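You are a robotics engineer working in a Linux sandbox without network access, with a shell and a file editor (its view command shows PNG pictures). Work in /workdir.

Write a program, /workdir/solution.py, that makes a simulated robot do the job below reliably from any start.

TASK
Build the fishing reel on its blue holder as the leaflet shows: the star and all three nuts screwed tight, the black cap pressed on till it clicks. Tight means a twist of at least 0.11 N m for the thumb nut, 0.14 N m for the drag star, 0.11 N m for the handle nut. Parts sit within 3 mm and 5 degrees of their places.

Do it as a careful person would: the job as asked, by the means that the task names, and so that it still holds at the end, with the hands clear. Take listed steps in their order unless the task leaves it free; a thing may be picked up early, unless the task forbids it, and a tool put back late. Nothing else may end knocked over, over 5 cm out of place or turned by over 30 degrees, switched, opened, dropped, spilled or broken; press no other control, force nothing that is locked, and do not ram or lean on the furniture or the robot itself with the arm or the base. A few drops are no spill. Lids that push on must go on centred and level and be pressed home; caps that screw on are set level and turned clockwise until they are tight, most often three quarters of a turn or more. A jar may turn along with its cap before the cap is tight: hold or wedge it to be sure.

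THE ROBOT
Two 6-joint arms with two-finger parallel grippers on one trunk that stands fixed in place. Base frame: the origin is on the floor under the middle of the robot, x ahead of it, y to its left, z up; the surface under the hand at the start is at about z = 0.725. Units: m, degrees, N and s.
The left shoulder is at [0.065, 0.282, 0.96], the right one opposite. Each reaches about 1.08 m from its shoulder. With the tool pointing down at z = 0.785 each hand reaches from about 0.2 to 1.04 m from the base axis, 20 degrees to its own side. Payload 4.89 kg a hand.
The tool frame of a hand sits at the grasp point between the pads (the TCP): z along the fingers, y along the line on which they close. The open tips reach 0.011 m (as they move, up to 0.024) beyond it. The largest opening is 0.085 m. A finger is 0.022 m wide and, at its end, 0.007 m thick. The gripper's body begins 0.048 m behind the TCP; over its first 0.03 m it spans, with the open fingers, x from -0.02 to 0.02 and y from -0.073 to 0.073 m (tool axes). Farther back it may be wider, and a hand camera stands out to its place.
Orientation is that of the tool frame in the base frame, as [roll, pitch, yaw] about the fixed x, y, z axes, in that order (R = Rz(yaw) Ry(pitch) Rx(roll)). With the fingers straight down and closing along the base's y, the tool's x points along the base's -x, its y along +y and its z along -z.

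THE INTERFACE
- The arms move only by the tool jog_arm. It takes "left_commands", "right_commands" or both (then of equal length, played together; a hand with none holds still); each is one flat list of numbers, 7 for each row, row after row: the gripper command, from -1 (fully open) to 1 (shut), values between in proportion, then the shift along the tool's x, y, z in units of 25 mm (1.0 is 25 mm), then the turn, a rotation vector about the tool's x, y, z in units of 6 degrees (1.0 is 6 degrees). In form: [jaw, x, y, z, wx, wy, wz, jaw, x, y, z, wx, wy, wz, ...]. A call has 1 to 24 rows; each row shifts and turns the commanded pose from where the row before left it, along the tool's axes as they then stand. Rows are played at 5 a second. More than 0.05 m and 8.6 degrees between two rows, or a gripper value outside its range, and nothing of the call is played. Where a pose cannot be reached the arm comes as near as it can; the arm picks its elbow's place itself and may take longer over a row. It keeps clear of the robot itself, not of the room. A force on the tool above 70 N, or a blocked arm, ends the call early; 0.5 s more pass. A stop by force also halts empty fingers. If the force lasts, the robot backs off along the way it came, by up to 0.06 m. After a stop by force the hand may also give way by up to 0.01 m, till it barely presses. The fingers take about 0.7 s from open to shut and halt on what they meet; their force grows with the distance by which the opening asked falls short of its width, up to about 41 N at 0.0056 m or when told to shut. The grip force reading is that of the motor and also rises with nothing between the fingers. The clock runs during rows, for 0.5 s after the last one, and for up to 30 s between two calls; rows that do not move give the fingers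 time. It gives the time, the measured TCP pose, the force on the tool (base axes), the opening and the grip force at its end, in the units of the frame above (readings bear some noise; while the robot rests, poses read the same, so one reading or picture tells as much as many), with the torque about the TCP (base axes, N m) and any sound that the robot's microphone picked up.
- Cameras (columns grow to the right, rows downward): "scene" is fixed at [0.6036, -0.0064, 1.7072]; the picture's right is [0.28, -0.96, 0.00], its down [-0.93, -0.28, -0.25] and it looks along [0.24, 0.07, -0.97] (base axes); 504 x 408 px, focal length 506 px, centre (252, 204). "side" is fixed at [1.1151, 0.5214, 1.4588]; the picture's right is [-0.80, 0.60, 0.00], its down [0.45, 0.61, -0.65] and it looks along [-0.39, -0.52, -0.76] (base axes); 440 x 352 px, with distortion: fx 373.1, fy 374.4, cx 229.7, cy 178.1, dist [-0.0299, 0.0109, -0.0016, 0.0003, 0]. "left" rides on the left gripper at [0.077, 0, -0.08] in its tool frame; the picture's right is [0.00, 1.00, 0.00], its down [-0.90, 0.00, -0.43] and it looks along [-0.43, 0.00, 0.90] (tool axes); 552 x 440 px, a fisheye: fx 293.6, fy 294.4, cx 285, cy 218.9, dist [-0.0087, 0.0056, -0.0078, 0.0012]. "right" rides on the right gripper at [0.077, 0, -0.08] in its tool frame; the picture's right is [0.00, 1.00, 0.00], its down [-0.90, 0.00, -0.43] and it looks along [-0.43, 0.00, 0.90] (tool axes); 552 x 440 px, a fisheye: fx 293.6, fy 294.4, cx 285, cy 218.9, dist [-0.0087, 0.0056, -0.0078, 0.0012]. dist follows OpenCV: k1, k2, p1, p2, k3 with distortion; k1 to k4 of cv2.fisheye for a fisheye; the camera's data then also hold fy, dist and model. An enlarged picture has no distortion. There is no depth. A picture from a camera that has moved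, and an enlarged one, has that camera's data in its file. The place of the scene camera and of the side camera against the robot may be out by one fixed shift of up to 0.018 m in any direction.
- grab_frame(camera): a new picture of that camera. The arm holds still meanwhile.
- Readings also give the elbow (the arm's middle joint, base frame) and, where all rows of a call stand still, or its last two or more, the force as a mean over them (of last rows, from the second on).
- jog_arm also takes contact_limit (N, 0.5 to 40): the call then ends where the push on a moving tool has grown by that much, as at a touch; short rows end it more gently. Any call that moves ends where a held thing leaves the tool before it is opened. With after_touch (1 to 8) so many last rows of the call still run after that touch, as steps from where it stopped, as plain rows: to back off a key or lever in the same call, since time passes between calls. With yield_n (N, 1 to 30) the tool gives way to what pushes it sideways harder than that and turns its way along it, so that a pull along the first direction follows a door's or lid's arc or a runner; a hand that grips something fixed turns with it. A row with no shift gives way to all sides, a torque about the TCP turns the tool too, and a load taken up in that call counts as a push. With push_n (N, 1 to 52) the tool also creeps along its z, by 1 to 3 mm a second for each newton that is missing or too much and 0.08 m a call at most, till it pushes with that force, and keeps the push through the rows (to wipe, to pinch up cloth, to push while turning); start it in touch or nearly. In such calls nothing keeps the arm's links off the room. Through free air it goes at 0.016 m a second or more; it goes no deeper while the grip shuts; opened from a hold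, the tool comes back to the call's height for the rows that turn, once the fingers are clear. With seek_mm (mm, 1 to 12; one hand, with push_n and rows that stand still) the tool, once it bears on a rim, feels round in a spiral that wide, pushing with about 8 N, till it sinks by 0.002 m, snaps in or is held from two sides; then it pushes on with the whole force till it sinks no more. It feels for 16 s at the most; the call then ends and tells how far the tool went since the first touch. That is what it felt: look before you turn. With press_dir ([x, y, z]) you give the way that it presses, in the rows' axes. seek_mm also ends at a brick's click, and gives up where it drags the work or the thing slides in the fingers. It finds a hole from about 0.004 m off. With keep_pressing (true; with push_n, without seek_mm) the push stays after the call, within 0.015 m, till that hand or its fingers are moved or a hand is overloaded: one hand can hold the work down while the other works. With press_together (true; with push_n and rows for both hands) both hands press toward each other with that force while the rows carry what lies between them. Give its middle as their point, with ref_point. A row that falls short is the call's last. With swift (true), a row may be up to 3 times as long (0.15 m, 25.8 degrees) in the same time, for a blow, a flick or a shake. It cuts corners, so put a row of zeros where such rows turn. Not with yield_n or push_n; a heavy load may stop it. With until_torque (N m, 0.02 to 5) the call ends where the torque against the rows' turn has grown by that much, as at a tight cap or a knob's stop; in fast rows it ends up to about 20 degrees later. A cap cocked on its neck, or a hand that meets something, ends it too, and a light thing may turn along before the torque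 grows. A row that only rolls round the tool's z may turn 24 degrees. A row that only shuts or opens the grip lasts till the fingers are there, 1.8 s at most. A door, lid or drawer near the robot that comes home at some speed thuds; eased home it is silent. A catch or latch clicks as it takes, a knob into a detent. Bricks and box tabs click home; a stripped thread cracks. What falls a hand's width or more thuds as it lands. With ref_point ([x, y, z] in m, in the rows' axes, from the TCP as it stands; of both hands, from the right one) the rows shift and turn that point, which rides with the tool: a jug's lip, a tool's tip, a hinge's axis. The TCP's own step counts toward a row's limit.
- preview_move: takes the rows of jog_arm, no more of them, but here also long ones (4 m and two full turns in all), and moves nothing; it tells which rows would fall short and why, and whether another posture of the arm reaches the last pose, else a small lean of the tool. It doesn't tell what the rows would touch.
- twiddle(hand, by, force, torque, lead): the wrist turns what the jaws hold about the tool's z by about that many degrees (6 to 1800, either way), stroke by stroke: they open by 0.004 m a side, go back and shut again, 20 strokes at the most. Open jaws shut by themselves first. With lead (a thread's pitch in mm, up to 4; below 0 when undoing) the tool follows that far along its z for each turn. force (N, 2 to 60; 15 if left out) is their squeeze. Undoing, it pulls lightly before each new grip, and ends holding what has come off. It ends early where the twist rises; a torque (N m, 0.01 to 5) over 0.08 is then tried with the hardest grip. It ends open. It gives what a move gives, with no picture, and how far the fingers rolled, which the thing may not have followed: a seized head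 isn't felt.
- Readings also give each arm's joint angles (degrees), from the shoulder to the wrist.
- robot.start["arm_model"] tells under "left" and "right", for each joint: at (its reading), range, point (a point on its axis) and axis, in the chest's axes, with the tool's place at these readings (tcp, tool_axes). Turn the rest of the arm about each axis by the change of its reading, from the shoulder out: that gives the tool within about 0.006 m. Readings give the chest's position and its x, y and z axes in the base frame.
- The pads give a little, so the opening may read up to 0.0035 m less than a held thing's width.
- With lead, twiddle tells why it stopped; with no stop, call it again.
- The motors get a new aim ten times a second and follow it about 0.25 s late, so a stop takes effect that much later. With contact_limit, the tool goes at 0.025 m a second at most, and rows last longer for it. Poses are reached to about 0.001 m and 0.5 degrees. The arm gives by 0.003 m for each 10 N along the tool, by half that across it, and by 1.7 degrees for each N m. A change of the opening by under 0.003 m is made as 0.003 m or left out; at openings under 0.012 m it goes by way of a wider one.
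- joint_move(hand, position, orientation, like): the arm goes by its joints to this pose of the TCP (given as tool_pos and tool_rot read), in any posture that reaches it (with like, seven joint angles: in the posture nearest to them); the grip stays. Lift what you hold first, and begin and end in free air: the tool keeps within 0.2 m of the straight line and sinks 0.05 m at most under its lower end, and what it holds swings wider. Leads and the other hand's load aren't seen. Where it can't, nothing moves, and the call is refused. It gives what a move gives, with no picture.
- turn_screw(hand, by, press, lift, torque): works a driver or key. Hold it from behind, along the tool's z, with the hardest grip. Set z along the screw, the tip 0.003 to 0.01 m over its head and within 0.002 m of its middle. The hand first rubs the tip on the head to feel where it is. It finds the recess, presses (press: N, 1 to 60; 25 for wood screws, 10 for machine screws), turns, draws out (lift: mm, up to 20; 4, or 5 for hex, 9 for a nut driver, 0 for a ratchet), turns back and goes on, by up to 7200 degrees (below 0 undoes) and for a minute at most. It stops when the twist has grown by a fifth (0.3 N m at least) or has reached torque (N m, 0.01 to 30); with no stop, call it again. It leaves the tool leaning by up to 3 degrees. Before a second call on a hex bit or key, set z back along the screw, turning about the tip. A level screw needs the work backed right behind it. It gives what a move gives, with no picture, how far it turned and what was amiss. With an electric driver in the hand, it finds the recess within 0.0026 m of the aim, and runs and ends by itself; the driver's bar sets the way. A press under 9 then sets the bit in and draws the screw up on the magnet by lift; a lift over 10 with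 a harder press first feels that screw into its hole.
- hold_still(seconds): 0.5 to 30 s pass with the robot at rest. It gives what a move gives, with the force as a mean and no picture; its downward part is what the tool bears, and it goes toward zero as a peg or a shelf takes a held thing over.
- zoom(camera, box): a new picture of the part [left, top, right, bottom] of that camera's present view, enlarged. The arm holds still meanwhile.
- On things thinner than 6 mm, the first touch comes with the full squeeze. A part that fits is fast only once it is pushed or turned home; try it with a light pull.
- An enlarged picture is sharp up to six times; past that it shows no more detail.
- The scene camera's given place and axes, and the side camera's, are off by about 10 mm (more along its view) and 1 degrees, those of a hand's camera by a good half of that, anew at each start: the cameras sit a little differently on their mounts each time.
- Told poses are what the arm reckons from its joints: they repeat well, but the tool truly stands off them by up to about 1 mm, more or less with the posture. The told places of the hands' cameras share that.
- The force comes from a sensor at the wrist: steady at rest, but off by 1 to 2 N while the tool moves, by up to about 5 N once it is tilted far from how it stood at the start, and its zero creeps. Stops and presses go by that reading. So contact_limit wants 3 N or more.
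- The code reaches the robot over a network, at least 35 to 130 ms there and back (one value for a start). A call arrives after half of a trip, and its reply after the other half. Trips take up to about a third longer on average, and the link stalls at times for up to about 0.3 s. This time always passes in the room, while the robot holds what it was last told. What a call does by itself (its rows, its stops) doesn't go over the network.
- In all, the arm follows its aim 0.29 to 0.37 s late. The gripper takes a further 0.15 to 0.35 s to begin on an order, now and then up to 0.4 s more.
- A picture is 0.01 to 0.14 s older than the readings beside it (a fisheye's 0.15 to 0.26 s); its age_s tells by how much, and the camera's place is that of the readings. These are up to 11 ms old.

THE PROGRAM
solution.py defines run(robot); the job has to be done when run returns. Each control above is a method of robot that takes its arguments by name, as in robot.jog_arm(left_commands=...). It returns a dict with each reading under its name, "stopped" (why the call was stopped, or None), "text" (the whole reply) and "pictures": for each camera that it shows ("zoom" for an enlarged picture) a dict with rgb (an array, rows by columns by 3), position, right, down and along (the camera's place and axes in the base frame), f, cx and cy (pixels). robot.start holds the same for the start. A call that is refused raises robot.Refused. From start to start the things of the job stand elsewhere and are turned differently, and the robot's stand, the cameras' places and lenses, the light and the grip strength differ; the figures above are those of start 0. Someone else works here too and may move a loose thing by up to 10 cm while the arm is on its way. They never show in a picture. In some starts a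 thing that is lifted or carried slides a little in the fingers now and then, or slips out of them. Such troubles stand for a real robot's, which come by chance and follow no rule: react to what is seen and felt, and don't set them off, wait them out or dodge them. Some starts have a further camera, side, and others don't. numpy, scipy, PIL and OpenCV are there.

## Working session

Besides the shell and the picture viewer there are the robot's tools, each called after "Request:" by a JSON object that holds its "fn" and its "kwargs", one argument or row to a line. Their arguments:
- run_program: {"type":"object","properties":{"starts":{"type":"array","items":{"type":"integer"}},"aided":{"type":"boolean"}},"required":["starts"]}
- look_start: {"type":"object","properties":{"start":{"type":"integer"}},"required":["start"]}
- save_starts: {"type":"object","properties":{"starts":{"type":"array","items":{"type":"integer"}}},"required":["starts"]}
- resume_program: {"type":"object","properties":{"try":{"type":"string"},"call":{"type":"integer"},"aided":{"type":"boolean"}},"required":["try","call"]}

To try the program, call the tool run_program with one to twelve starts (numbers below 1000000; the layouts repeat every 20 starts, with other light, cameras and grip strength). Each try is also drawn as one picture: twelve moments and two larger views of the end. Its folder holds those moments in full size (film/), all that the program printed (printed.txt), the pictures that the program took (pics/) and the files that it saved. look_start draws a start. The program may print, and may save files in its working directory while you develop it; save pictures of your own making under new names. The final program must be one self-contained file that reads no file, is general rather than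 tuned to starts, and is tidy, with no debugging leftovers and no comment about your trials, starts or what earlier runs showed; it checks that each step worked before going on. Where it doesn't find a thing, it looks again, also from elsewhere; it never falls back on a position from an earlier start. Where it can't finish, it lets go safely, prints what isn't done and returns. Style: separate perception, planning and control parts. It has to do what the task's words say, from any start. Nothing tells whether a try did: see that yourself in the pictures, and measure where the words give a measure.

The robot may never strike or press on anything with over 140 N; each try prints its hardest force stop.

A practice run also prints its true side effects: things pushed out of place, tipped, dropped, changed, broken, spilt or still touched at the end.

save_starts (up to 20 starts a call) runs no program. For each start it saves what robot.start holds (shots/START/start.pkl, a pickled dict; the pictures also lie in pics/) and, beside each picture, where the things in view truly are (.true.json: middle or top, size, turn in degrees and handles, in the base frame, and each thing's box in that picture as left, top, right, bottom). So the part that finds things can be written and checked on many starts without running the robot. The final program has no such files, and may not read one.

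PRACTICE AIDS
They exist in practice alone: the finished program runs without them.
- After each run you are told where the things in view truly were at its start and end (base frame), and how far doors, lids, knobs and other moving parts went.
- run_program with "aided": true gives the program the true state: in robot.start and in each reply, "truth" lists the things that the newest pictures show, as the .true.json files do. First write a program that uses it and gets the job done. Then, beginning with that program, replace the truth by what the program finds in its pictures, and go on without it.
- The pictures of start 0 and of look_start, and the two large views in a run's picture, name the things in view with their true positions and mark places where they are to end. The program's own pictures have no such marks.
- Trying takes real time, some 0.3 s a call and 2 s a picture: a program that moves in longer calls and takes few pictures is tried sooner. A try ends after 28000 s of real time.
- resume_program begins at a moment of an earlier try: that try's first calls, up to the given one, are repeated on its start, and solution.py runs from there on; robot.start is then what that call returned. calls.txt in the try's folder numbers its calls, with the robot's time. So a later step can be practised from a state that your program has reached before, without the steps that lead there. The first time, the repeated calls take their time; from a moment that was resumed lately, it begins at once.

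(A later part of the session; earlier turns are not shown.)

```bash
cd /workdir; cat dev/harness.py dev/exp7.py; for s in 8; do echo == $s; cat runs/018_start$s/log.txt | cut -c1-200 | tail -150; done
```

```text
# logging proxy and hooks for practice runs
import sys,time,pickle,os,traceback; sys.path.insert(0,'/workdir/dev')
import reel, numpy as np, cv2
from reel import *
import vis
np.set_printoptions(suppress=True,precision=2,linewidth=200)
LOG=open('log.txt','w'); T0=time.time(); STATE=dict(t=0,n=0)
def log(*a): print(*a,file=LOG,flush=True)
class Proxy:
    def __init__(s,robot): s.r=robot; s.start=robot.start; s.Refused=robot.Refused; s.truth=None
    def __getattr__(s,name):
        def call(**k):
            if time.time()-T0>STATE.get('limit',9000): raise RuntimeError('time limit')
            t=time.time(); r=getattr(s.r,name)(**k); STATE['n']+=1; STATE['t']=r.get('time',STATE['t'])
            if r.get('truth'): STATE['truth']=s.truth=r['truth']
            if name=='zoom' and k['camera']!='scene' and not r.get('truth'): STATE['truth']=None
            if name in('zoom','grab_frame'): log(f"{STATE['n']:4d} {name} {k.get('camera')}"); return r
            side=k.get('hand') or ('left' if 'left_commands' in k else 'right'); rows=k.get(side+'_commands',[])
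            opt={a:(np.round(b,3).tolist() if not isinstance(b,str) else b) for a,b in k.items() if not a.endswith('commands') and a not in('ref_point','press_dir')}
            extra=[l[:150] for l in r['text'].split('\n') if l and not l.startswith(('left','right','time','chest'))]
            g=lambda n:np.array(r[f'{side}_{n}'])
            log(f"{STATE['n']:4d} t{r['time']:.0f} +{time.time()-t:.0f}s {side[0]} {name[:3]}{len(rows)//7} p{(g('tool_pos')*1e3).round(1).tolist()} r{g('tool_rot').tolist()} F{g('wrist_force').tolist()} T{g('wrist_torque').tolist()} w{g('width')*1e3:.1f} g{g('finger_force'):.0f}".replace(', ',' '),opt or '',*extra)
            return r
        return call
_look=reel.Hand.look
def look(s,*a,**k):
    v=_look(s,*a,**k); v.n=STATE['n']; v.side=s.side; v.tool=v.camera@s.mount.inverse(); v.width=s.opening; save(v); return v
reel.Hand.look=look
def save(v):
    os.makedirs('v',exist_ok=True)
    pickle.dump(dict(png=cv2.imencode('.png',v.rgb)[1],f=v.f,centre=v.centre,camera=(v.camera.R,v.camera.p),tool=(v.tool.R,v.tool.p) if hasattr(v,'tool') else None,width=getattr(v,'width',None),side=getattr(v,'side','scene'),truth=STATE.get('truth')),open(f'v/{v.n:04d}.pk','wb'))
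KIND={id(s):k for k,s in SHAPES.items()}; KIND[id(HOLDER)]='holder'
def against(kind,b):
    T=[(T,t) for k,T,t in vis.truth(STATE.get('truth')) if k==kind]
    if not T: return ''
    T,t=min(T,key=lambda a:np.linalg.norm(a[0].p-b.pose.p)); return f" ERR {b.pose.p-T.p} {wrap(b.pose.yaw-T.yaw,PERIODS.get(kind,360)):.1f}"
_track=reel.track
def track(views,body,others,*a,**k):
    t=time.process_time(); s,b=_track(views,body,others,*a,**k); kind=KIND.get(id(body.shape),'?')
    log(f'     track {kind} views{[v.n for v in views]} s={s:.2f} at {b.pose.p} yaw {b.pose.yaw:.1f} tilt {b.pose.tilt:.1f} moved {b.pose.p-body.pose.p} {angle_between(b.pose,body.pose):.1f} cpu {time.process_time()-t:.1f}'+against(kind,b))
    os.makedirs('o',exist_ok=True)
    for v in views[-2:]: cv2.imwrite(f'o/{v.n:04d}_{kind.replace(" ","_")}.jpg',vis.draw(v,[b],others,text=''))
    with open('fits.pk','ab') as f: pickle.dump((kind,[v.n for v in views],s,b.pose.R,b.pose.p,[(KIND.get(id(o.shape)),o.pose.R,o.pose.p) for o in others]),f)
    return s,b
reel.track=track
def say(*a,**k):
    print(f"[{STATE['n']} t{STATE['t']:.0f} {time.time()-T0:.0f}s]",*a,flush=True); log('##',*a)
reel.print=say
def guarded(f,robot):
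    try: f(Proxy(robot))
    except Exception: traceback.print_exc(file=sys.stdout); traceback.print_exc(file=LOG)
    LOG.flush(); print(' '*2500)

def wrapm(cls,name,fmt,loud=False):
    f=getattr(cls,name)
    def g(*a,**k):
        r=f(*a,**k); (say if loud else log)('##' if not loud else '',name,fmt(r,*a,**k)); return r
    setattr(cls,name,g)
_scan=Overhead.scan
def scan(s,*a):
    v=_scan(s,*a); v.n=STATE['n']; save(v); return v
Overhead.scan=scan
def dump(J,tag):
    B=J.bench; P=lambda p:(p.kind,p.body.pose.R,p.body.pose.p)
    pickle.dump(dict(board=(B.board.pose.R,B.board.pose.p),holder=P(B.holder),loose=[P(p) for p in B.loose],fitted=[P(p) for p in B.fitted],pegs=[b.pose.p for b in B.pegs],ground=cv2.imencode('.png',np.uint16(B.ground.heights*10))[1],
        mounts={k:(h.mount.R,h.mount.p) for k,h in J.hands.items()},cam=(J.overhead.camera.R,J.overhead.camera.p),lens={k:dict(h.lens,rgb=h.lens['rgb'][...,:0]) for k,h in J.hands.items()}),open(f'state_{tag}.pk','wb'))
def restore(robot,f):
    d=pickle.load(open(f,'rb')); st=pickle.load(open('/workdir/shots/6/start.pkl','rb')); robot.start=dict(robot.start,pictures=dict(st['pictures'],**d['lens']))
    robot.start.update({k:v for k,v in robot.hold_still(seconds=0.5).items() if k!='pictures'})
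    J=Job(robot); B=J.bench=Bench(Pose(*d['board'])); mk=lambda k,R,p:Part(k,Body(SHAPES.get(k,HOLDER),Pose(R,p)))
    B.holder=J.sought=mk(*d['holder']); B.loose=[mk(*a) for a in d['loose']]; B.fitted=[mk(*a) for a in d['fitted']]; B.pegs=[Body(PEG,placed(*p)) for p in d['pegs']]; B.ground=Relief(np.float32(cv2.imdecode(d['ground'],-1))/10)
    for k,h in J.hands.items(): h.mount=Pose(*d['mounts'][k]); h.asked=h.ajar=h.opening
    J.overhead.camera=Pose(*d['cam']); return J
_do=Job.do
def do(J,number,step):
    log('## DO',number,step.kind,'call',STATE['n'],f'real {time.time()-T0:.0f}'); dump(J,f"{STATE['n']:04d}_{number}"); return _do(J,number,step)
Job.do=do
wrapm(Job,'take',lambda r,J,h,p,c:f"{p.kind} {h.side} lean {180-c.grasp.tilt:.0f} cost {c.cost:.1f} drop {c.drop:.1f} grasp err {J.load.grasp.p-c.grasp.p} {angle_between(J.load.grasp,c.grasp):.1f}")
wrapm(Job,'descend',lambda r,J,st,g:f"{st.kind} {r} at {J.load.part.body.pose.p-g.p} hand {(J.load.hand.pose.p-(g@J.load.grasp).p)}")
wrapm(Hand,'feel_round',lambda r,h,*a:f"{r}",True)
wrapm(Hand,'stroke',lambda r,h,c,sp,tw:f"{r} span {sp:.0f}")
wrapm(Bench,'survey',lambda r,B,v:f"{[(p.kind,*np.round(p.body.pose.p).tolist(),round(p.body.pose.tilt)) for p in B.loose]} missing {B.missing()}")
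_cg=Job.check_grasp
def cg(J):
    g=J.load.grasp; _cg(J); d=g.inverse()@J.load.grasp; n=J.load.grasp.inverse().p-g.inverse().p
    if np.linalg.norm(n)>1.5 or angle_between(g,J.load.grasp)>2.5: say('SLID',J.load.part.kind,n,Rotation.from_matrix(d.R).as_rotvec(degrees=True))
Job.check_grasp=cg

import fcntl,ctypes,gc
def locked(f):
    def g(*a,**k):
        with open('/tmp/survey.lock','w') as L:
            fcntl.flock(L,fcntl.LOCK_EX); r=f(*a,**k); gc.collect(); ctypes.CDLL('libc.so.6').malloc_trim(0); return r
    return g
Bench.survey=locked(Bench.survey)
from harness import *
import resource
def main(robot):
    STATE['limit']=5000; J=Job(robot); J.build(); dump(J,'end'); say('END fitted',len(J.bench.fitted),'rss',resource.getrusage(0).ru_maxrss//1024)
def run(robot): guarded(main,robot)
== 8
## DO 16 handle nut call 900 real 3696
 901 t1284 +5s r jog1 p[840.2 -73.8 911.1] r[180.0 -0.2 -91.9] F[-0.3 0.4 -0.3] T[-0.07 -0.04 0.0] w24.4 g0 
 902 t1288 +4s r jog19 p[837.6 -75.7 939.9] r[172.1 4.4 138.4] F[-0.3 0.7 0.1] T[-0.09 -0.02 0.01] w24.4 g0 
 903 zoom right
 904 t1291 +2s r jog10 p[837.9 -74.7 940.6] r[-179.9 8.9 -161.4] F[-0.1 0.4 0.6] T[-0.03 0.02 0.01] w24.4 g0 
 905 zoom right
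     track holder views[903, 905] s=0.76 at [840.23 -50.71 734.95] yaw -1.3 tilt 0.1 moved [ 0.17 -0.13  0.32] 0.1 cpu 0.3
 906 t1295 +3s r jog12 p[766.6 -21.1 792.9] r[172.2 4.4 139.4] F[-0.2 0.0 0.7] T[0.02 0.01 0.02] w24.4 g0 
 907 t1296 +1s r jog1 p[766.6 -21.2 793.0] r[172.2 4.4 139.4] F[-0.1 0.3 0.7] T[-0.03 0.01 0.02] w24.4 g0 
 908 zoom right
 909 t1298 +2s r jog10 p[767.8 -21.8 846.1] r[179.7 9.3 -160.2] F[-0.6 0.5 0.2] T[-0.07 -0.08 -0.02] w24.4 g0 
 910 zoom right
     track handle nut views[908, 910] s=0.57 at [768.61 -21.23 735.  ] yaw -0.2 tilt 0.2 moved [-0.47 -0.19 -2.  ] 0.1 cpu 0.2
 911 t1302 +3s r jog6 p[763.9 -21.8 791.1] r[-179.9 18.2 174.7] F[0.0 0.5 0.8] T[-0.03 0.04 0.01] w24.4 g0 
 912 t1303 +1s r jog1 p[764.0 -21.9 791.0] r[-179.9 18.2 174.7] F[0.4 0.3 0.8] T[-0.01 0.09 0.03] w24.4 g0 
 913 t1304 +1s r jog2 p[763.9 -20.7 790.8] r[-179.9 18.2 174.7] F[0.1 0.3 0.7] T[-0.02 0.04 0.04] w24.4 g0 
 914 t1305 +1s r jog2 p[763.7 -20.6 787.8] r[-179.9 18.2 174.7] F[0.4 0.6 0.7] T[-0.04 0.08 0.01] w24.4 g0 
 915 t1306 +1s r jog2 p[765.1 -20.5 784.9] r[179.6 18.1 174.6] F[0.2 0.4 0.4] T[-0.03 0.06 0.03] w24.4 g0 
 916 t1308 +1s r jog5 p[764.9 -20.7 769.3] r[179.6 18.1 174.6] F[0.2 0.4 0.5] T[-0.04 0.06 0.04] w24.4 g0 {'contact_limit': 6.0}
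 917 t1309 +8s r jog1 p[764.9 -20.7 769.3] r[179.6 18.1 174.6] F[0.0 0.2 1.1] T[-0.02 0.05 0.05] w16.1 g43 
 918 zoom right
     track handle nut views[918] s=0.58 at [773.76 -21.93 732.18] yaw -0.5 tilt 5.8 moved [ 5.15 -0.7  -2.82] 5.8 cpu 0.1
## take handle nut right lean 18 cost 1.6 drop 0.0 grasp err [-1.49 -1.25  3.63] 5.9
 919 t1310 +5s r jog2 p[765.0 -20.8 786.9] r[179.6 18.1 174.6] F[0.1 0.5 -0.3] T[-0.06 0.02 0.01] w16.1 g43 
 920 t1313 +4s r jog9 p[835.3 -76.8 936.9] r[177.0 13.0 -166.7] F[-0.9 0.9 0.2] T[-0.1 -0.1 -0.02] w16.1 g43 
 921 t1314 +1s r jog1 p[835.2 -76.6 937.0] r[177.0 13.1 -166.7] F[-0.6 0.5 0.0] T[-0.05 -0.06 0.0] w16.1 g43 
 922 zoom right
     track handle nut views[922] s=0.61 at [840.44 -73.95 899.25] yaw 18.8 tilt 0.3 moved [ 0.03  0.05 -0.01] 0.0 cpu 0.1
 923 t1315 +2s r jog2 p[835.1 -76.5 934.6] r[176.9 12.6 -166.7] F[-0.5 0.4 0.5] T[-0.03 -0.03 0.0] w16.1 g43 
 924 t1316 +1s r jog2 p[834.4 -76.7 932.0] r[176.9 12.6 -166.7] F[-0.1 0.1 0.2] T[0.02 0.02 0.04] w16.1 g43 
 925 t1317 +2s r jog2 p[834.3 -76.7 929.7] r[176.9 12.6 -166.7] F[-0.4 0.4 0.9] T[-0.05 -0.01 0.01] w16.1 g43 
 926 t1319 +9s r jog4 p[834.5 -76.8 920.8] r[176.9 12.6 -166.7] F[-0.4 0.6 1.7] T[-0.05 -0.05 0.02] w16.1 g43 {'contact_limit': 6.0} stopped in row 4 (right hand): the force on the tool changed by as 
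 927 t1320 +10s r jog1 p[834.4 -76.8 920.8] r[176.9 12.6 -166.7] F[-0.5 0.5 0.9] T[-0.05 -0.07 0.02] w16.1 g43 
 928 zoom right
     track handle nut views[928] s=0.62 at [839.33 -74.14 882.98] yaw 18.8 tilt 0.3 moved [ 0.03  0.01 -0.02] 0.0 cpu 0.1
 929 t1321 +18s r jog4 p[835.3 -76.8 920.9] r[176.9 12.9 -167.3] F[-1.8 -1.4 5.8] T[-0.04 -0.02 0.01] w16.1 g43 
 930 t1323 +17s r jog4 p[832.9 -77.1 920.4] r[176.8 12.9 -165.4] F[1.5 1.3 4.6] T[-0.01 -0.1 0.02] w16.1 g43 
 931 t1324 +18s r jog4 p[835.8 -79.1 920.4] r[176.5 12.8 -164.9] F[-2.8 0.8 5.8] T[-0.04 -0.06 0.0] w16.1 g43 
 932 t1326 +18s r jog4 p[837.6 -75.4 919.0] r[177.1 12.8 -167.2] F[2.1 -2.7 2.1] T[-0.04 -0.09 0.03] w16.1 g43 
 933 t1327 +16s r jog2 p[837.4 -75.3 919.2] r[177.0 12.8 -167.2] F[1.8 -1.8 1.7] T[-0.11 -0.09 0.01] w16.1 g43 
##  feel_round True
 934 t1328 +17s r jog2 p[837.5 -75.4 916.6] r[177.1 12.7 -167.2] F[1.7 -2.1 -0.3] T[0.0 -0.04 0.02] w16.1 g43 {'contact_limit': 6.0} stopped in row 2 (right hand): the force on the tool changed by as 
 935 t1329 +11s r jog1 p[837.0 -75.0 918.8] r[176.9 12.7 -167.2] F[0.2 -0.2 1.0] T[0.01 -0.06 0.01] w16.1 g43 
 936 zoom right
     track handle nut views[936] s=0.64 at [843.55 -72.37 880.81] yaw 18.1 tilt 4.0 moved [ 1.53  0.   -0.19] 4.2 cpu 0.1
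## SLID handle nut [-1.42 -0.37  0.49] [-1.44  3.89  0.25]
## descend handle nut True at [3.57 1.96 6.85] hand [0.86 2.44 6.52]
 937 t1330 +11s r jog1 p[837.0 -75.0 918.8] r[176.9 12.7 -167.2] F[-0.3 0.4 -0.3] T[-0.02 -0.03 0.02] w24.8 g0 
 938 zoom right
     track handle nut views[938] s=0.63 at [839.98 -74.42 879.65] yaw 18.7 tilt 0.1 moved [-0.   -0.09  0.7 ] 0.1 cpu 0.1
 939 t1332 +1s r jog1 p[836.9 -75.0 936.5] r[176.9 12.7 -167.2] F[-0.2 0.4 -0.4] T[-0.04 -0.01 0.0] w24.8 g0 
 940 t1333 +1s r jog1 p[836.9 -75.0 936.6] r[176.9 12.7 -167.2] F[-0.6 -0.2 -0.3] T[0.05 -0.06 0.01] w24.8 g0 
 941 t1337 +3s r jog15 p[839.4 -74.0 937.0] r[179.9 0.2 -64.9] F[-0.3 -0.4 0.3] T[0.05 -0.02 0.02] w24.8 g0 
 942 zoom right
 943 t1339 +2s r jog10 p[839.4 -74.5 936.5] r[-179.9 0.1 -5.2] F[-0.4 0.2 0.6] T[-0.04 -0.05 0.0] w24.8 g0 
 944 t1340 +1s r jog1 p[839.4 -74.5 936.6] r[-179.9 0.1 -5.3] F[-0.4 -0.1 0.7] T[0.01 -0.05 0.01] w24.8 g0 
 945 zoom right
     track holder views[942, 945] s=0.79 at [839.85 -50.53 734.87] yaw -1.2 tilt 0.1 moved [-0.37  0.19 -0.08] 0.1 cpu 0.3
 946 t1342 +2s r jog3 p[840.2 -74.4 932.4] r[-179.8 -0.4 -4.8] F[-0.1 0.0 0.5] T[0.01 0.01 0.03] w24.8 g0 
 947 t1343 +1s r jog1 p[840.1 -74.4 932.2] r[-179.8 -0.4 -4.8] F[0.0 -0.4 0.6] T[0.06 0.02 0.03] w24.8 g0 
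 948 t1344 +1s r jog2 p[839.3 -74.3 909.9] r[179.6 0.0 -4.8] F[-0.4 -0.1 0.6] T[0.0 -0.04 0.0] w24.8 g0 
 949 t1345 +1s r jog2 p[840.3 -74.5 907.9] r[-180.0 0.1 -5.2] F[-0.2 -0.1 0.6] T[0.0 -0.02 0.0] w24.8 g0 
 950 t1346 +1s r jog2 p[840.2 -74.5 904.8] r[-180.0 0.1 -5.2] F[-0.5 -0.1 0.2] T[0.01 -0.07 0.0] w24.8 g0 
 951 zoom right
     track handle nut views[951] s=0.56 at [839.53 -74.41 880.56] yaw 19.0 tilt 0.1 moved [-0.12 -0.27  1.69] 0.2 cpu 0.1
 952 t1348 +10s r jog1 p[840.2 -74.4 905.0] r[-180.0 0.1 -5.2] F[-0.4 -0.4 0.3] T[0.04 -0.04 0.0] w15.6 g43 
 953 t1349 +12s r jog1 p[840.2 -74.4 904.9] r[-180.0 0.1 -5.2] F[-0.9 -0.6 4.0] T[0.03 -0.05 0.0] w15.6 g42 
 954 t1353 +55s r jog16 p[840.1 -74.0 904.3] r[-179.9 0.0 35.0] F[0.3 2.2 2.7] T[0.0 -0.04 0.01] w15.6 g43 {'until_torque': 0.08}
## stroke False span 320
 955 t1354 +8s r jog1 p[839.3 -74.7 903.2] r[-179.9 0.0 34.9] F[-0.2 -0.1 0.1] T[-0.02 -0.03 0.0] w25.2 g0 
 956 t1358 +3s r jog14 p[839.5 -74.6 902.9] r[179.8 0.1 -4.9] F[-0.1 0.1 0.3] T[-0.03 0.0 -0.02] w25.2 g0 
 957 t1359 +1s r jog1 p[839.5 -74.6 902.9] r[179.8 0.1 -5.1] F[-0.3 0.1 0.3] T[-0.01 -0.03 -0.01] w25.2 g0 
 958 t1360 +1s r jog2 p[839.9 -74.8 910.4] r[179.8 0.1 -5.1] F[-0.4 -0.1 -0.1] T[0.02 -0.06 -0.02] w25.2 g0 
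 959 t1361 +1s r jog2 p[840.2 -74.0 907.5] r[-179.8 -0.1 -4.7] F[-0.1 0.2 0.8] T[-0.04 0.0 0.01] w25.2 g0 
 960 t1362 +1s r jog2 p[839.1 -73.9 904.5] r[-179.8 -0.1 -4.7] F[-0.1 -0.2 0.5] T[0.02 -0.01 -0.01] w25.2 g0 
 961 zoom right
     track handle nut views[961] s=0.57 at [839.71 -74.28 879.79] yaw 59.8 tilt 0.1 moved [ 0.1   0.2  -0.77] 0.8 cpu 0.1
 962 t1364 +10s r jog1 p[839.1 -74.2 904.6] r[-179.8 -0.1 -5.2] F[-0.1 -1.0 0.6] T[-0.11 0.01 0.01] w15.6 g43 
 963 t1365 +11s r jog1 p[839.1 -74.2 904.5] r[-179.8 -0.1 -5.2] F[-0.9 -0.9 4.1] T[-0.05 -0.04 0.0] w15.6 g43 
 964 t1368 +46s r jog16 p[839.3 -74.3 904.0] r[179.9 -0.2 35.0] F[-0.7 -0.4 2.5] T[-0.02 -0.01 0.01] w15.6 g43 {'until_torque': 0.08}
## stroke False span 320
 965 t1370 +7s r jog1 p[839.0 -74.6 902.6] r[179.9 -0.2 34.9] F[-0.1 0.1 0.1] T[0.0 0.01 0.01] w25.2 g0 
 966 t1373 +3s r jog14 p[839.7 -74.1 903.0] r[-179.7 -0.1 -4.8] F[0.1 0.0 0.2] T[-0.03 0.01 0.0] w25.2 g0 
 967 t1374 +1s r jog1 p[839.8 -74.2 903.1] r[-179.7 -0.1 -5.0] F[0.1 -0.2 -0.3] T[0.01 0.0 0.01] w25.2 g0 
 968 t1375 +1s r jog2 p[839.8 -74.1 910.2] r[179.8 -0.2 -5.0] F[-0.7 0.2 -0.2] T[-0.04 -0.09 -0.02] w25.2 g0 
 969 t1376 +1s r jog2 p[839.6 -74.1 906.8] r[179.8 -0.2 -5.0] F[-0.3 -0.2 0.3] T[0.01 -0.01 -0.01] w25.2 g0 
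 970 t1377 +1s r jog2 p[839.7 -74.3 905.1] r[-179.8 0.4 -5.0] F[-0.5 -0.1 0.5] T[0.01 -0.05 -0.01] w25.2 g0 
 971 zoom right
     track handle nut views[971] s=0.56 at [839.73 -74.25 879.3 ] yaw 100.5 tilt 0.1 moved [ 0.07  0.01 -0.49] 0.7 cpu 0.1
 972 t1379 +10s r jog1 p[839.7 -74.4 905.0] r[-179.8 0.4 -5.0] F[-0.5 -0.8 0.2] T[0.06 -0.03 -0.01] w15.6 g43 
 973 t1380 +10s r jog1 p[839.7 -74.4 905.0] r[-179.8 0.4 -5.0] F[-0.7 -0.4 4.1] T[-0.03 0.02 0.0] w15.6 g43 
 974 t1385 +57s r jog16 p[839.7 -74.2 904.1] r[-179.9 0.0 35.0] F[0.2 -0.2 3.5] T[0.02 -0.01 0.0] w15.6 g42 {'until_torque': 0.08}
## stroke False span 320
 975 t1386 +6s r jog1 p[839.6 -74.2 902.9] r[-179.9 0.0 35.1] F[0.0 -0.1 0.5] T[0.02 0.0 0.01] w25.2 g0 
 976 t1389 +3s r jog14 p[839.5 -74.4 902.8] r[179.9 0.2 -4.5] F[0.0 -0.4 0.2] T[0.05 0.01 -0.03] w25.2 g0 
 977 t1390 +1s r jog1 p[839.5 -74.3 902.9] r[179.9 0.2 -4.7] F[0.0 -0.1 0.2] T[0.02 0.0 -0.02] w25.2 g0 
 978 t1391 +1s r jog2 p[839.5 -74.3 910.4] r[-180.0 0.2 -5.2] F[-0.2 0.2 -0.8] T[-0.04 -0.02 0.0] w25.2 g0 
 979 t1392 +1s r jog2 p[839.2 -74.6 907.1] r[180.0 -0.2 -5.2] F[-0.3 -0.4 0.5] T[0.04 -0.03 0.01] w25.2 g0 
 980 t1393 +1s r jog2 p[839.4 -74.4 904.7] r[180.0 -0.2 -5.2] F[-0.3 -0.3 0.5] T[0.03 -0.01 0.01] w25.2 g0 
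 981 zoom right
     track handle nut views[981] s=0.68 at [842.69 -74.76 881.36] yaw 139.9 tilt 0.8 moved [ 3.03 -0.53  2.06] 1.0 cpu 0.1
 982 t1395 +8s r jog1 p[839.4 -74.3 904.7] r[180.0 -0.2 -5.2] F[-0.3 0.1 0.8] T[0.05 -0.04 0.0] w15.6 g43 
 983 t1396 +7s r jog1 p[839.4 -74.3 904.6] r[180.0 -0.3 -5.2] F[-0.6 -0.2 3.6] T[0.0 0.05 0.0] w15.6 g43 
 984 t1400 +37s r jog16 p[839.4 -74.3 903.9] r[179.9 -0.1 34.8] F[-0.2 -0.1 3.4] T[0.0 -0.04 0.01] w15.6 g43 {'until_torque': 0.08}
## stroke False span 320
 985 t1401 +5s r jog1 p[839.3 -74.3 902.8] r[179.9 -0.1 35.2] F[-0.1 -0.2 0.5] T[0.03 0.01 -0.01] w25.6 g0 
 986 t1404 +3s r jog14 p[839.4 -74.9 903.3] r[-179.8 0.0 -4.9] F[-0.4 -0.4 0.2] T[0.05 -0.04 0.0] w25.6 g0 
 987 t1405 +1s r jog1 p[839.3 -75.0 903.4] r[-179.8 0.0 -5.0] F[-0.2 -0.1 0.1] T[0.0 -0.01 -0.01] w25.6 g0 
 988 t1406 +1s r jog2 p[840.0 -74.2 910.0] r[-179.8 0.0 -5.0] F[0.0 -0.3 0.1] T[0.04 0.0 -0.03] w25.6 g0 
 989 t1407 +1s r jog2 p[840.1 -74.3 906.9] r[-179.8 0.0 -5.0] F[-0.4 -0.2 0.8] T[0.03 -0.05 0.0] w25.6 g0 
 990 t1408 +1s r jog2 p[839.2 -74.1 904.1] r[179.7 -0.1 -5.0] F[-0.3 -0.2 0.5] T[0.03 -0.04 0.01] w25.6 g0 
 991 zoom right
     track handle nut views[991] s=0.67 at [842.11 -74.43 880.19] yaw 178.4 tilt 0.8 moved [-0.15 -1.7  -1.17] 1.4 cpu 0.1
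 992 t1410 +8s r jog1 p[839.7 -74.0 904.1] r[179.7 -0.1 -5.1] F[1.5 0.0 0.3] T[0.0 -0.02 -0.01] w15.6 g43 
 993 t1411 +7s r jog1 p[839.7 -74.0 904.1] r[179.7 -0.1 -5.1] F[0.1 -0.2 2.4] T[0.01 0.0 -0.01] w15.6 g43 
 994 t1416 +53s r jog16 p[839.4 -74.0 903.2] r[180.0 0.1 35.0] F[0.5 -0.3 1.2] T[0.01 -0.02 0.01] w15.6 g43 {'until_torque': 0.08}
## stroke False span 320
 995 t1417 +8s r jog1 p[839.4 -74.0 903.2] r[180.0 0.1 35.0] F[-0.2 -0.3 0.4] T[0.04 0.0 0.01] w24.8 g0 
 996 t1420 +3s r jog14 p[839.3 -73.9 902.8] r[-180.0 0.0 -5.0] F[-0.7 0.1 0.2] T[-0.01 -0.08 0.01] w24.8 g0 
 997 t1421 +1s r jog1 p[839.3 -73.9 902.8] r[-180.0 0.0 -5.0] F[-0.4 -0.2 0.0] T[0.04 -0.04 0.0] w24.8 g0 
 998 t1422 +1s r jog2 p[839.6 -74.2 910.1] r[-180.0 0.0 -5.0] F[-0.5 0.6 -0.3] T[-0.08 -0.06 -0.02] w24.8 g0 
 999 t1423 +1s r jog2 p[840.4 -74.6 908.1] r[-180.0 0.0 -5.0] F[-0.4 0.0 0.3] T[0.01 -0.04 0.0] w24.8 g0 
1000 t1424 +1s r jog2 p[839.2 -74.6 904.7] r[-180.0 0.0 -5.0] F[0.1 0.1 0.4] T[-0.01 0.02 0.01] w24.8 g0 
1001 zoom right
     track handle nut views[1001] s=0.71 at [840.57 -74.34 877.9 ] yaw -139.6 tilt 0.8 moved [-1.02 -1.5  -2.29] 2.0 cpu 0.1
1002 t1426 +6s r jog1 p[839.3 -74.2 904.9] r[-180.0 0.0 -5.0] F[0.3 1.8 0.8] T[0.07 -0.01 0.02] w16.1 g42 
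1003 t1427 +8s r jog1 p[839.3 -74.2 904.9] r[-180.0 0.0 -5.0] F[-0.8 0.5 4.3] T[0.07 -0.02 0.02] w16.1 g42 
1004 t1431 +44s r jog16 p[839.3 -74.4 904.0] r[180.0 0.0 35.0] F[-0.2 0.3 3.3] T[0.02 0.0 0.02] w16.1 g43 {'until_torque': 0.08}
## stroke False span 320
1005 t1432 +6s r jog1 p[839.4 -74.4 902.9] r[180.0 0.1 35.1] F[0.1 -0.3 0.4] T[0.04 0.02 -0.01] w24.8 g0 
1006 t1436 +3s r jog14 p[839.8 -74.3 903.0] r[179.7 -0.1 -4.5] F[-0.2 -0.3 0.3] T[0.05 -0.02 0.0] w24.8 g0 
1007 t1437 +1s r jog1 p[839.7 -74.2 903.0] r[179.7 -0.1 -4.7] F[-0.2 -0.3 0.3] T[0.04 -0.03 0.0] w24.8 g0 
1008 t1438 +1s r jog2 p[839.5 -74.6 910.4] r[-179.8 0.0 -5.2] F[0.3 -0.2 -0.3] T[0.02 0.05 0.0] w24.8 g0 
1009 t1439 +1s r jog2 p[839.5 -74.4 907.2] r[-179.8 0.0 -5.2] F[-0.1 0.1 0.1] T[-0.02 0.02 -0.01] w24.8 g0 
1010 t1440 +1s r jog2 p[839.8 -74.5 904.4] r[-179.8 0.0 -5.2] F[-0.5 -0.3 0.5] T[0.04 -0.03 0.0] w24.8 g0 
1011 zoom right
     track handle nut views[1011] s=0.68 at [840.32 -74.53 876.58] yaw -100.4 tilt 0.8 moved [-0.04 -0.77 -1.33] 0.8 cpu 0.1
1012 t1442 +11s r jog1 p[839.8 -74.3 904.4] r[179.8 -0.1 -5.2] F[0.0 -0.3 0.8] T[0.1 -0.01 0.0] w16.1 g43 
1013 t1442 +9s r jog1 p[839.8 -74.3 904.4] r[179.8 -0.1 -5.2] F[-0.2 0.0 2.8] T[0.02 -0.03 0.0] w16.1 g43 
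1014 t1446 +48s r jog16 p[839.4 -74.1 903.8] r[180.0 0.0 96.1] F[0.9 0.1 0.9] T[0.05 0.05 -0.06] w15.6 g43 {'until_torque': 0.08} stopped in row 15 (right hand): the torque grew by the amount asked; t
1015 t1454 +96s r jog24 p[839.7 -73.7 903.7] r[180.0 -0.1 61.9] F[-0.2 0.3 0.2] T[-0.03 -0.05 -0.07] w15.6 g43 {'until_torque': 0.25} stopped in row 24 (right hand): the torque grew by the amount aske
## stroke True span 320
1016 t1456 +8s r jog1 p[839.6 -73.7 903.7] r[180.0 -0.1 62.3] F[0.0 0.0 0.2] T[-0.01 0.02 0.01] w25.2 g0 
1017 zoom right
     track handle nut views[1017] s=0.77 at [839.76 -73.61 876.29] yaw -33.6 tilt 0.8 moved [-0.33  0.2  -0.28] 0.1 cpu 0.1
1018 t1457 +1s r jog2 p[839.8 -73.7 929.8] r[179.9 -0.1 62.3] F[-0.1 -0.5 -0.2] T[0.07 0.0 -0.02] w25.2 g0 
1019 t1458 +1s r jog1 p[839.8 -73.7 929.8] r[180.0 -0.1 62.3] F[-0.2 -0.3 -0.1] T[0.04 -0.01 -0.02] w25.2 g0 
1020 t1458 +1s r jog1 p[839.7 -73.6 939.9] r[179.9 -0.1 62.3] F[0.1 0.0 -0.2] T[0.01 0.02 -0.01] w25.2 g0 
1021 t1463 +4s r jog17 p[429.4 -428.9 1000.2] r[-180.0 0.0 -180.0] F[0.1 0.0 0.8] T[0.01 0.04 0.0] w25.2 g0 
## END fitted 17 rss 310
```

```bash
cd /workdir; for s in 8 4 7 14 10 6 0 9 18 3; do echo "== $s"; grep -v '^\s*$' runs/018_start$s/printed.txt | cut -c1-220 | head -40; done
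```

```text
== 8
[482 t674 1166s] SLID cover [ 4.37  0.12 -0.4 ] [ 0.13 -7.19  0.33]
[485 t679 1248s]  feel_round True
[488 t681 1294s] SLID cover [-3.15 -0.17  0.05] [-0.35  4.98 -1.36]
[636 t901 2176s]  feel_round True
[933 t1327 3867s]  feel_round True
[936 t1329 3897s] SLID handle nut [-1.42 -0.37  0.49] [-1.44  3.89  0.25]
[1021 t1463 4592s] END fitted 17 rss 310
== 4
[460 t621 1012s] SLID cover [ 2.81  0.03 -0.83] [ 0.03 -4.67  0.04]
[463 t625 1075s]  feel_round True
[466 t628 1123s] SLID cover [-1.83 -0.27  0.42] [-0.47  3.   -0.31]
[713 t998 2705s] SLID cap [-1.64  0.    1.61] [ 0.02  0.06 -0.  ]
[727 t1010 2745s] Step 14, cap: the cap does not sit in its place
[947 t1323 3715s]  feel_round False
[959 t1335 3776s]  feel_round True
[962 t1337 3796s] SLID handle nut [-1.4   0.06  0.03] [2.86 3.81 0.29]
[964 t1340 3826s]  feel_round True
[967 t1342 3852s] SLID handle nut [ 11.85  -0.55 -10.55] [-3.27 -4.67 -0.01]
[972 t1349 3938s]  feel_round False
[987 t1365 4047s]  feel_round True
[995 t1374 4158s]  feel_round False
[995 t1374 4158s] Step 17, handle nut: the handle nut does not go down its shaft
[1020 t1412 4234s] Step 17, handle nut: the handle nut is not where it was
[1071 t1468 4379s]  feel_round False
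[1086 t1484 4482s]  feel_round False
[1101 t1500 4578s]  feel_round False
[1101 t1500 4578s] Step 17, handle nut: the handle nut does not go down its shaft
[1149 t1565 4744s]  feel_round False
[1164 t1581 4836s]  feel_round False
[1179 t1597 4936s]  feel_round False
[1179 t1597 4936s] Step 17, handle nut: the handle nut does not go down its shaft
Traceback (most recent call last):
  File "/workdir/dev/harness.py", line 50, in guarded
    try: f(Proxy(robot))
         ~^^^^^^^^^^^^^^
  File "/workdir/dev/exp7.py", line 4, in main
    STATE['limit']=5000; J=Job(robot); J.build(); dump(J,'end'); say('END fitted',len(J.bench.fitted),'rss',resource.getrusage(0).ru_maxrss//1024)
                                       ~~~~~~~^^
  File "/workdir/dev/reel.py", line 1812, in build
    self.persist(done, step)
    ~~~~~~~~~~~~^^^^^^^^^^^^
  File "/workdir/dev/reel.py", line 1801, in persist
    return self.do(number, step)
           ~~~~~~~^^^^^^^^^^^^^^
  File "/workdir/dev/harness.py", line 76, in do
    log('## DO',number,step.kind,'call',STATE['n'],f'real {time.time()-T0:.0f}'); dump(J,f"{STATE['n']:04d}_{number}"); return _do(J,number,step)
                                                                                                                               ~~~^^^^^^^^^^^^^^^
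  File "/workdir/dev/reel.py", line 1775, in do
== 7
[179 t276 402s] Step 4, pinion: the pinion is not where it was
[299 t446 677s] SLID carbon washer [ 0.21 -0.   -0.3 ] [-0.21 -2.6   0.02]
[372 t552 865s] SLID carbon washer [ 3.73  0.27 -1.51] [-1.04 10.35 -0.2 ]
Traceback (most recent call last):
  File "/workdir/dev/harness.py", line 50, in guarded
    try: f(Proxy(robot))
         ~^^^^^^^^^^^^^^
  File "/workdir/dev/exp7.py", line 4, in main
    STATE['limit']=5000; J=Job(robot); J.build(); dump(J,'end'); say('END fitted',len(J.bench.fitted),'rss',resource.getrusage(0).ru_maxrss//1024)
                                       ~~~~~~~^^
  File "/workdir/dev/reel.py", line 1812, in build
    self.persist(done, step)
    ~~~~~~~~~~~~^^^^^^^^^^^^
  File "/workdir/dev/reel.py", line 1801, in persist
    return self.do(number, step)
           ~~~~~~~^^^^^^^^^^^^^^
  File "/workdir/dev/harness.py", line 76, in do
    log('## DO',number,step.kind,'call',STATE['n'],f'real {time.time()-T0:.0f}'); dump(J,f"{STATE['n']:04d}_{number}"); return _do(J,number,step)
                                                                                                                               ~~~^^^^^^^^^^^^^^^
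  File "/workdir/dev/reel.py", line 1777, in do
    self.screw(step)
    ~~~~~~~~~~^^^^^^
  File "/workdir/dev/reel.py", line 1746, in screw
    hand.open()
    ~~~~~~~~~^^
  File "/workdir/dev/reel.py", line 1406, in open
    self.grip(self.ajar)
    ~~~~~~~~~^^^^^^^^^^^
  File "/workdir/dev/reel.py", line 1401, in grip
    self.play([self.aim])
    ~~~~~~~~~^^^^^^^^^^^^
  File "/workdir/dev/reel.py", line 1308, in play
    stopped = self.jog(poses[first:first + 24], about, **options)
  File "/workdir/dev/reel.py", line 1298, in jog
    reply = self.robot.jog_arm(**{f"{self.side}_commands": [float(v) for v in rows]}, **options)
  File "/workdir/dev/harness.py", line 13, in call
    if time.time()-T0>STATE.get('limit',9000): raise RuntimeError('time limit')
                                               ^^^^^^^^^^^^^^^^^^^^^^^^^^^^^^^^
RuntimeError: time limit
== 14
[129 t188 269s]  feel_round True
[244 t351 519s] SLID gear [-0.21  0.03  0.53] [ 0.42 -7.29 -0.32]
[248 t358 551s]  feel_round True
[348 t504 819s] SLID carbon washer [ 0.82 -0.01 -2.59] [ 0.04 -0.03 -0.02]
[359 t517 847s] SLID carbon washer [ 1.68 -0.02 11.  ] [ 0.33 -1.98 -0.15]
[471 t677 1190s] SLID cover [ 1.67 -0.38 -1.04] [-0.13 -2.91  0.77]
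[613 t903 2105s] SLID thumb nut [ 1.3   0.02 -1.99] [-0.02 -0.01  0.01]
[615 t906 2129s]  feel_round True
[621 t913 2205s]  feel_round True
Traceback (most recent call last):
  File "/workdir/dev/harness.py", line 50, in guarded
    try: f(Proxy(robot))
         ~^^^^^^^^^^^^^^
  File "/workdir/dev/exp7.py", line 4, in main
    STATE['limit']=5000; J=Job(robot); J.build(); dump(J,'end'); say('END fitted',len(J.bench.fitted),'rss',resource.getrusage(0).ru_maxrss//1024)
                                       ~~~~~~~^^
  File "/workdir/dev/reel.py", line 1812, in build
    self.persist(done, step)
    ~~~~~~~~~~~~^^^^^^^^^^^^
  File "/workdir/dev/reel.py", line 1801, in persist
    return self.do(number, step)
           ~~~~~~~^^^^^^^^^^^^^^
  File "/workdir/dev/harness.py", line 76, in do
    log('## DO',number,step.kind,'call',STATE['n'],f'real {time.time()-T0:.0f}'); dump(J,f"{STATE['n']:04d}_{number}"); return _do(J,number,step)
                                                                                                                               ~~~^^^^^^^^^^^^^^^
  File "/workdir/dev/reel.py", line 1777, in do
    self.screw(step)
    ~~~~~~~~~~^^^^^^
  File "/workdir/dev/reel.py", line 1744, in screw
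    tight = hand.stroke(seat.p, span, step.twist)
  File "/workdir/dev/harness.py", line 57, in g
    r=f(*a,**k); (say if loud else log)('##' if not loud else '',name,fmt(r,*a,**k)); return r
  File "/workdir/dev/reel.py", line 1382, in stroke
    stopped = self.swing(centre, -angle, 1.5 if snug else 20.0, until_torque=round(limit, 3))
  File "/workdir/dev/reel.py", line 1374, in swing
    return self.play([start.swung(centre, angle) for angle in angles], start.inverse()(centre), **options)
           ~~~~~~~~~^^^^^^^^^^^^^^^^^^^^^^^^^^^^^^^^^^^^^^^^^^^^^^^^^^^^^^^^^^^^^^^^^^^^^^^^^^^^^^^^^^^^^^
  File "/workdir/dev/reel.py", line 1308, in play
    stopped = self.jog(poses[first:first + 24], about, **options)
  File "/workdir/dev/reel.py", line 1298, in jog
== 10
[77 t125 160s] SLID thumb nut [-8.44  1.56 -2.19] [-0.78 -0.51 -0.02]
[299 t458 659s] SLID carbon washer [-1.82 -0.03  2.42] [-0.04  0.06  0.02]
[373 t564 833s] Step 8, carbon washer: the carbon washer does not sit in its place
[536 t814 1302s]  feel_round True
[944 t1460 3765s] SLID handle nut [-3.71 -0.14  2.94] [-1.06  3.51 -0.12]
[950 t1466 3788s] SLID handle nut [ 9.84  0.06 -8.77] [ 0.97 -4.36 -0.18]
[955 t1474 3864s]  feel_round True
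[963 t1484 3976s]  feel_round False
[967 t1487 4015s] SLID handle nut [ 2.04 -1.25  3.95] [-5.05 -5.41 -0.01]
[973 t1493 4083s] SLID handle nut [ 2.48 -1.06 -1.49] [-3.25 -4.04 -0.22]
[978 t1501 4147s]  feel_round False
[980 t1504 4173s] Step 17, handle nut: nothing is between the fingers
[1010 t1549 4243s] Step 17, handle nut: the holder is not where it was
[1020 t1567 4262s] Step 17, handle nut: the holder is not where it was
[1029 t1585 4280s] Step 17, handle nut: the holder is not where it was
[1039 t1604 4300s] Step 17, handle nut: the holder is not where it was
[1048 t1622 4317s] Step 17, handle nut: the holder is not where it was
[1058 t1640 4337s] Step 17, handle nut: the holder is not where it was
[1058 t1640 4337s] Stopped: the holder is not where it was.  Not done: handle nut.
[1061 t1647 4342s] END fitted 16 rss 327
== 6
[369 t509 817s] SLID steel washer [-0.01 -0.03 -3.48] [-0.04  0.05  0.01]
[416 t565 930s] SLID sleeve [-1.24  0.12  1.61] [-0.02  0.01 -0.  ]
[494 t676 1168s]  feel_round True
[898 t1266 3434s] SLID handle nut [-2.77 -0.03  2.3 ] [1.17 3.46 0.29]
[904 t1271 3450s] SLID handle nut [ 9.17  0.77 -9.23] [ 1.06 -3.46 -0.02]
[906 t1274 3475s]  feel_round True
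[909 t1276 3500s] SLID handle nut [-2.11 -0.45  1.68] [-1.31  2.25 -0.06]
[914 t1283 3579s]  feel_round False
[929 t1299 3677s]  feel_round False
[944 t1315 3773s]  feel_round False
[944 t1315 3773s] Step 17, handle nut: the handle nut does not go down its shaft
[987 t1373 3882s] SLID handle nut [ 5.18  0.28 -5.24] [ 0.07 -0.09 -0.  ]
[992 t1380 3957s]  feel_round False
[1007 t1396 4079s]  feel_round False
[1022 t1412 4187s]  feel_round False
[1022 t1412 4187s] Step 17, handle nut: the handle nut does not go down its shaft
[1063 t1468 4289s] SLID handle nut [ 5.44  0.3  -5.87] [ 0.   -0.08 -0.  ]
[1068 t1476 4362s]  feel_round False
[1083 t1491 4505s]  feel_round False
[1098 t1507 4613s]  feel_round False
[1098 t1507 4613s] Step 17, handle nut: the handle nut does not go down its shaft
[1144 t1570 4747s]  feel_round True
[1147 t1572 4768s] SLID handle nut [ 5.77  0.26 -6.28] [-0.   -0.07 -0.  ]
[1152 t1579 4847s]  feel_round False
[1156 t1582 4879s] SLID handle nut [ 0.52 -0.65  0.43] [-2.79 -2.83  0.3 ]
[1165 t1592 4974s]  feel_round True
Traceback (most recent call last):
  File "/workdir/dev/harness.py", line 50, in guarded
    try: f(Proxy(robot))
         ~^^^^^^^^^^^^^^
  File "/workdir/dev/exp7.py", line 4, in main
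    STATE['limit']=5000; J=Job(robot); J.build(); dump(J,'end'); say('END fitted',len(J.bench.fitted),'rss',resource.getrusage(0).ru_maxrss//1024)
                                       ~~~~~~~^^
  File "/workdir/dev/reel.py", line 1812, in build
    self.persist(done, step)
    ~~~~~~~~~~~~^^^^^^^^^^^^
  File "/workdir/dev/reel.py", line 1801, in persist
    return self.do(number, step)
           ~~~~~~~^^^^^^^^^^^^^^
  File "/workdir/dev/harness.py", line 76, in do
== 0
[920 t1372 3682s] SLID handle nut [ 8.83  0.2  -9.33] [ 0.34 -4.12  0.12]
[922 t1375 3712s]  feel_round True
[930 t1385 3835s]  feel_round False
[934 t1388 3878s] SLID handle nut [-1.07 -1.21  0.62] [-5.02  3.38  0.33]
[950 t1408 4095s]  feel_round False
[965 t1425 4259s]  feel_round False
[965 t1425 4259s] Step 17, handle nut: the handle nut does not go down its shaft
[967 t1429 4300s] Step 17, handle nut: the left arm did not get there: stopped in row 11 (left hand): the force on the tool passed its limit at 70 N (the readings are from after the stop); the commanded pose is now the m
[969 t1432 4337s] Step 17, handle nut: the left arm did not get there: stopped in row 9 (left hand): the force on the tool passed its limit at 106 N (the readings are from after the stop); the commanded pose is now the m
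[971 t1435 4377s] Step 17, handle nut: the left arm did not get there: stopped in row 8 (left hand): the force on the tool passed its limit at 107 N (the readings are from after the stop); the commanded pose is now the m
[973 t1440 4429s] Step 17, handle nut: the left arm did not get there: stopped in row 8 (left hand): the force on the tool passed its limit at 98 N (the readings are from after the stop); the commanded pose is now the me
[975 t1443 4468s] Step 17, handle nut: the left arm did not get there: stopped in row 8 (left hand): the force on the tool passed its limit at 112 N (the readings are from after the stop); the commanded pose is now the m
[977 t1447 4506s] Step 17, handle nut: the left arm did not get there: stopped in row 8 (left hand): the force on the tool passed its limit at 104 N (the readings are from after the stop); the commanded pose is now the m
[977 t1447 4506s] Stopped: the left arm did not get there: stopped in row 8 (left hand): the force on the tool passed its limit at 104 N (the readings are from after the stop); the commanded pose is now the measured one.
Traceback (most recent call last):
  File "/workdir/dev/harness.py", line 50, in guarded
    try: f(Proxy(robot))
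         ~^^^^^^^^^^^^^^
  File "/workdir/dev/exp7.py", line 4, in main
    STATE['limit']=5000; J=Job(robot); J.build(); dump(J,'end'); say('END fitted',len(J.bench.fitted),'rss',resource.getrusage(0).ru_maxrss//1024)
                                       ~~~~~~~^^
  File "/workdir/dev/reel.py", line 1816, in build
    self.free_hands()
    ~~~~~~~~~~~~~~~^^
  File "/workdir/dev/reel.py", line 1786, in free_hands
    self.set_down(self.load.origin)
    ~~~~~~~~~~~~~^^^^^^^^^^^^^^^^^^
  File "/workdir/dev/reel.py", line 1647, in set_down
    self.bring(goal)
    ~~~~~~~~~~^^^^^^
  File "/workdir/dev/reel.py", line 1642, in bring
    hand.travel(cleared(hand.side, goal @ self.load.grasp, skin, relief, 12.0), skin, relief)
    ~~~~~~~~~~~^^^^^^^^^^^^^^^^^^^^^^^^^^^^^^^^^^^^^^^^^^^^^^^^^^^^^^^^^^^^^^^^^^^^^^^^^^^^^^
  File "/workdir/dev/reel.py", line 1340, in travel
    self.play(route(self.side, self.aim, goal, skin, relief, self.held is not None))
    ~~~~~~~~~^^^^^^^^^^^^^^^^^^^^^^^^^^^^^^^^^^^^^^^^^^^^^^^^^^^^^^^^^^^^^^^^^^^^^^^
  File "/workdir/dev/reel.py", line 1318, in play
    raise Trouble(f"the {self.side} arm did not get there: {stopped or 'out of reach'}")
reel.Trouble: the left arm did not get there: stopped in row 8 (left hand): the force on the tool passed its limit at 99 N (the readings are from after the stop); the commanded pose is now the measured one
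== 9
[125 t179 279s]  feel_round True
[851 t1232 3307s] Step 16, crank: nothing is between the fingers
[899 t1382 3551s] Step 16, crank: no crank is in sight
[945 t1532 3790s] Step 16, crank: no crank is in sight
[991 t1696 4065s] Step 16, crank: no crank is in sight
[1037 t1861 4319s] Step 16, crank: no crank is in sight
[1083 t2007 4556s] Step 16, crank: no crank is in sight
[1129 t2149 4777s] Step 16, crank: no crank is in sight
[1129 t2149 4777s] Stopped: no crank is in sight.  Not done: crank, handle nut.
[1130 t2161 4783s] END fitted 15 rss 354
== 18
[113 t161 241s] Step 2, plate: nothing is between the fingers
[159 t224 349s]  feel_round True
[239 t331 551s]  feel_round True
[523 t710 1240s] Step 12, thumb nut: nothing is between the fingers
[549 t748 1298s] Step 12, thumb nut: the thumb nut is not where it was
[575 t783 1349s] Step 12, thumb nut: the thumb nut is not where it was
[602 t818 1398s] Step 12, thumb nut: the thumb nut is not where it was
[628 t853 1446s] Step 12, thumb nut: the thumb nut is not where it was
[653 t888 1494s] Step 12, thumb nut: the thumb nut is not where it was
[680 t924 1545s] Step 12, thumb nut: the thumb nut is not where it was
[680 t924 1545s] Stopped: the thumb nut is not where it was.  Not done: thumb nut, thumb nut, cap, star, crank, handle nut.
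[683 t930 1550s] END fitted 11 rss 380
== 3
[74 t120 156s] Step 1, spool: nothing is between the fingers
[88 t126 191s] Step 1, spool: the spool cannot be taken as it lies
[99 t126 233s] Step 1, spool: the spool cannot be taken as it lies
[110 t126 275s] Step 1, spool: the spool cannot be taken as it lies
[121 t126 331s] Step 1, spool: the spool cannot be taken as it lies
[132 t126 381s] Step 1, spool: the spool cannot be taken as it lies
[143 t126 429s] Step 1, spool: the spool cannot be taken as it lies
[143 t126 429s] Stopped: the spool cannot be taken as it lies.  Not done: spool, plate, ratchet, pinion, gear, carbon washer, steel washer, carbon washer, steel washer, sleeve, cover, thumb nut, thumb nut, cap, star, cra
[143 t126 429s] END fitted 0 rss 355
```

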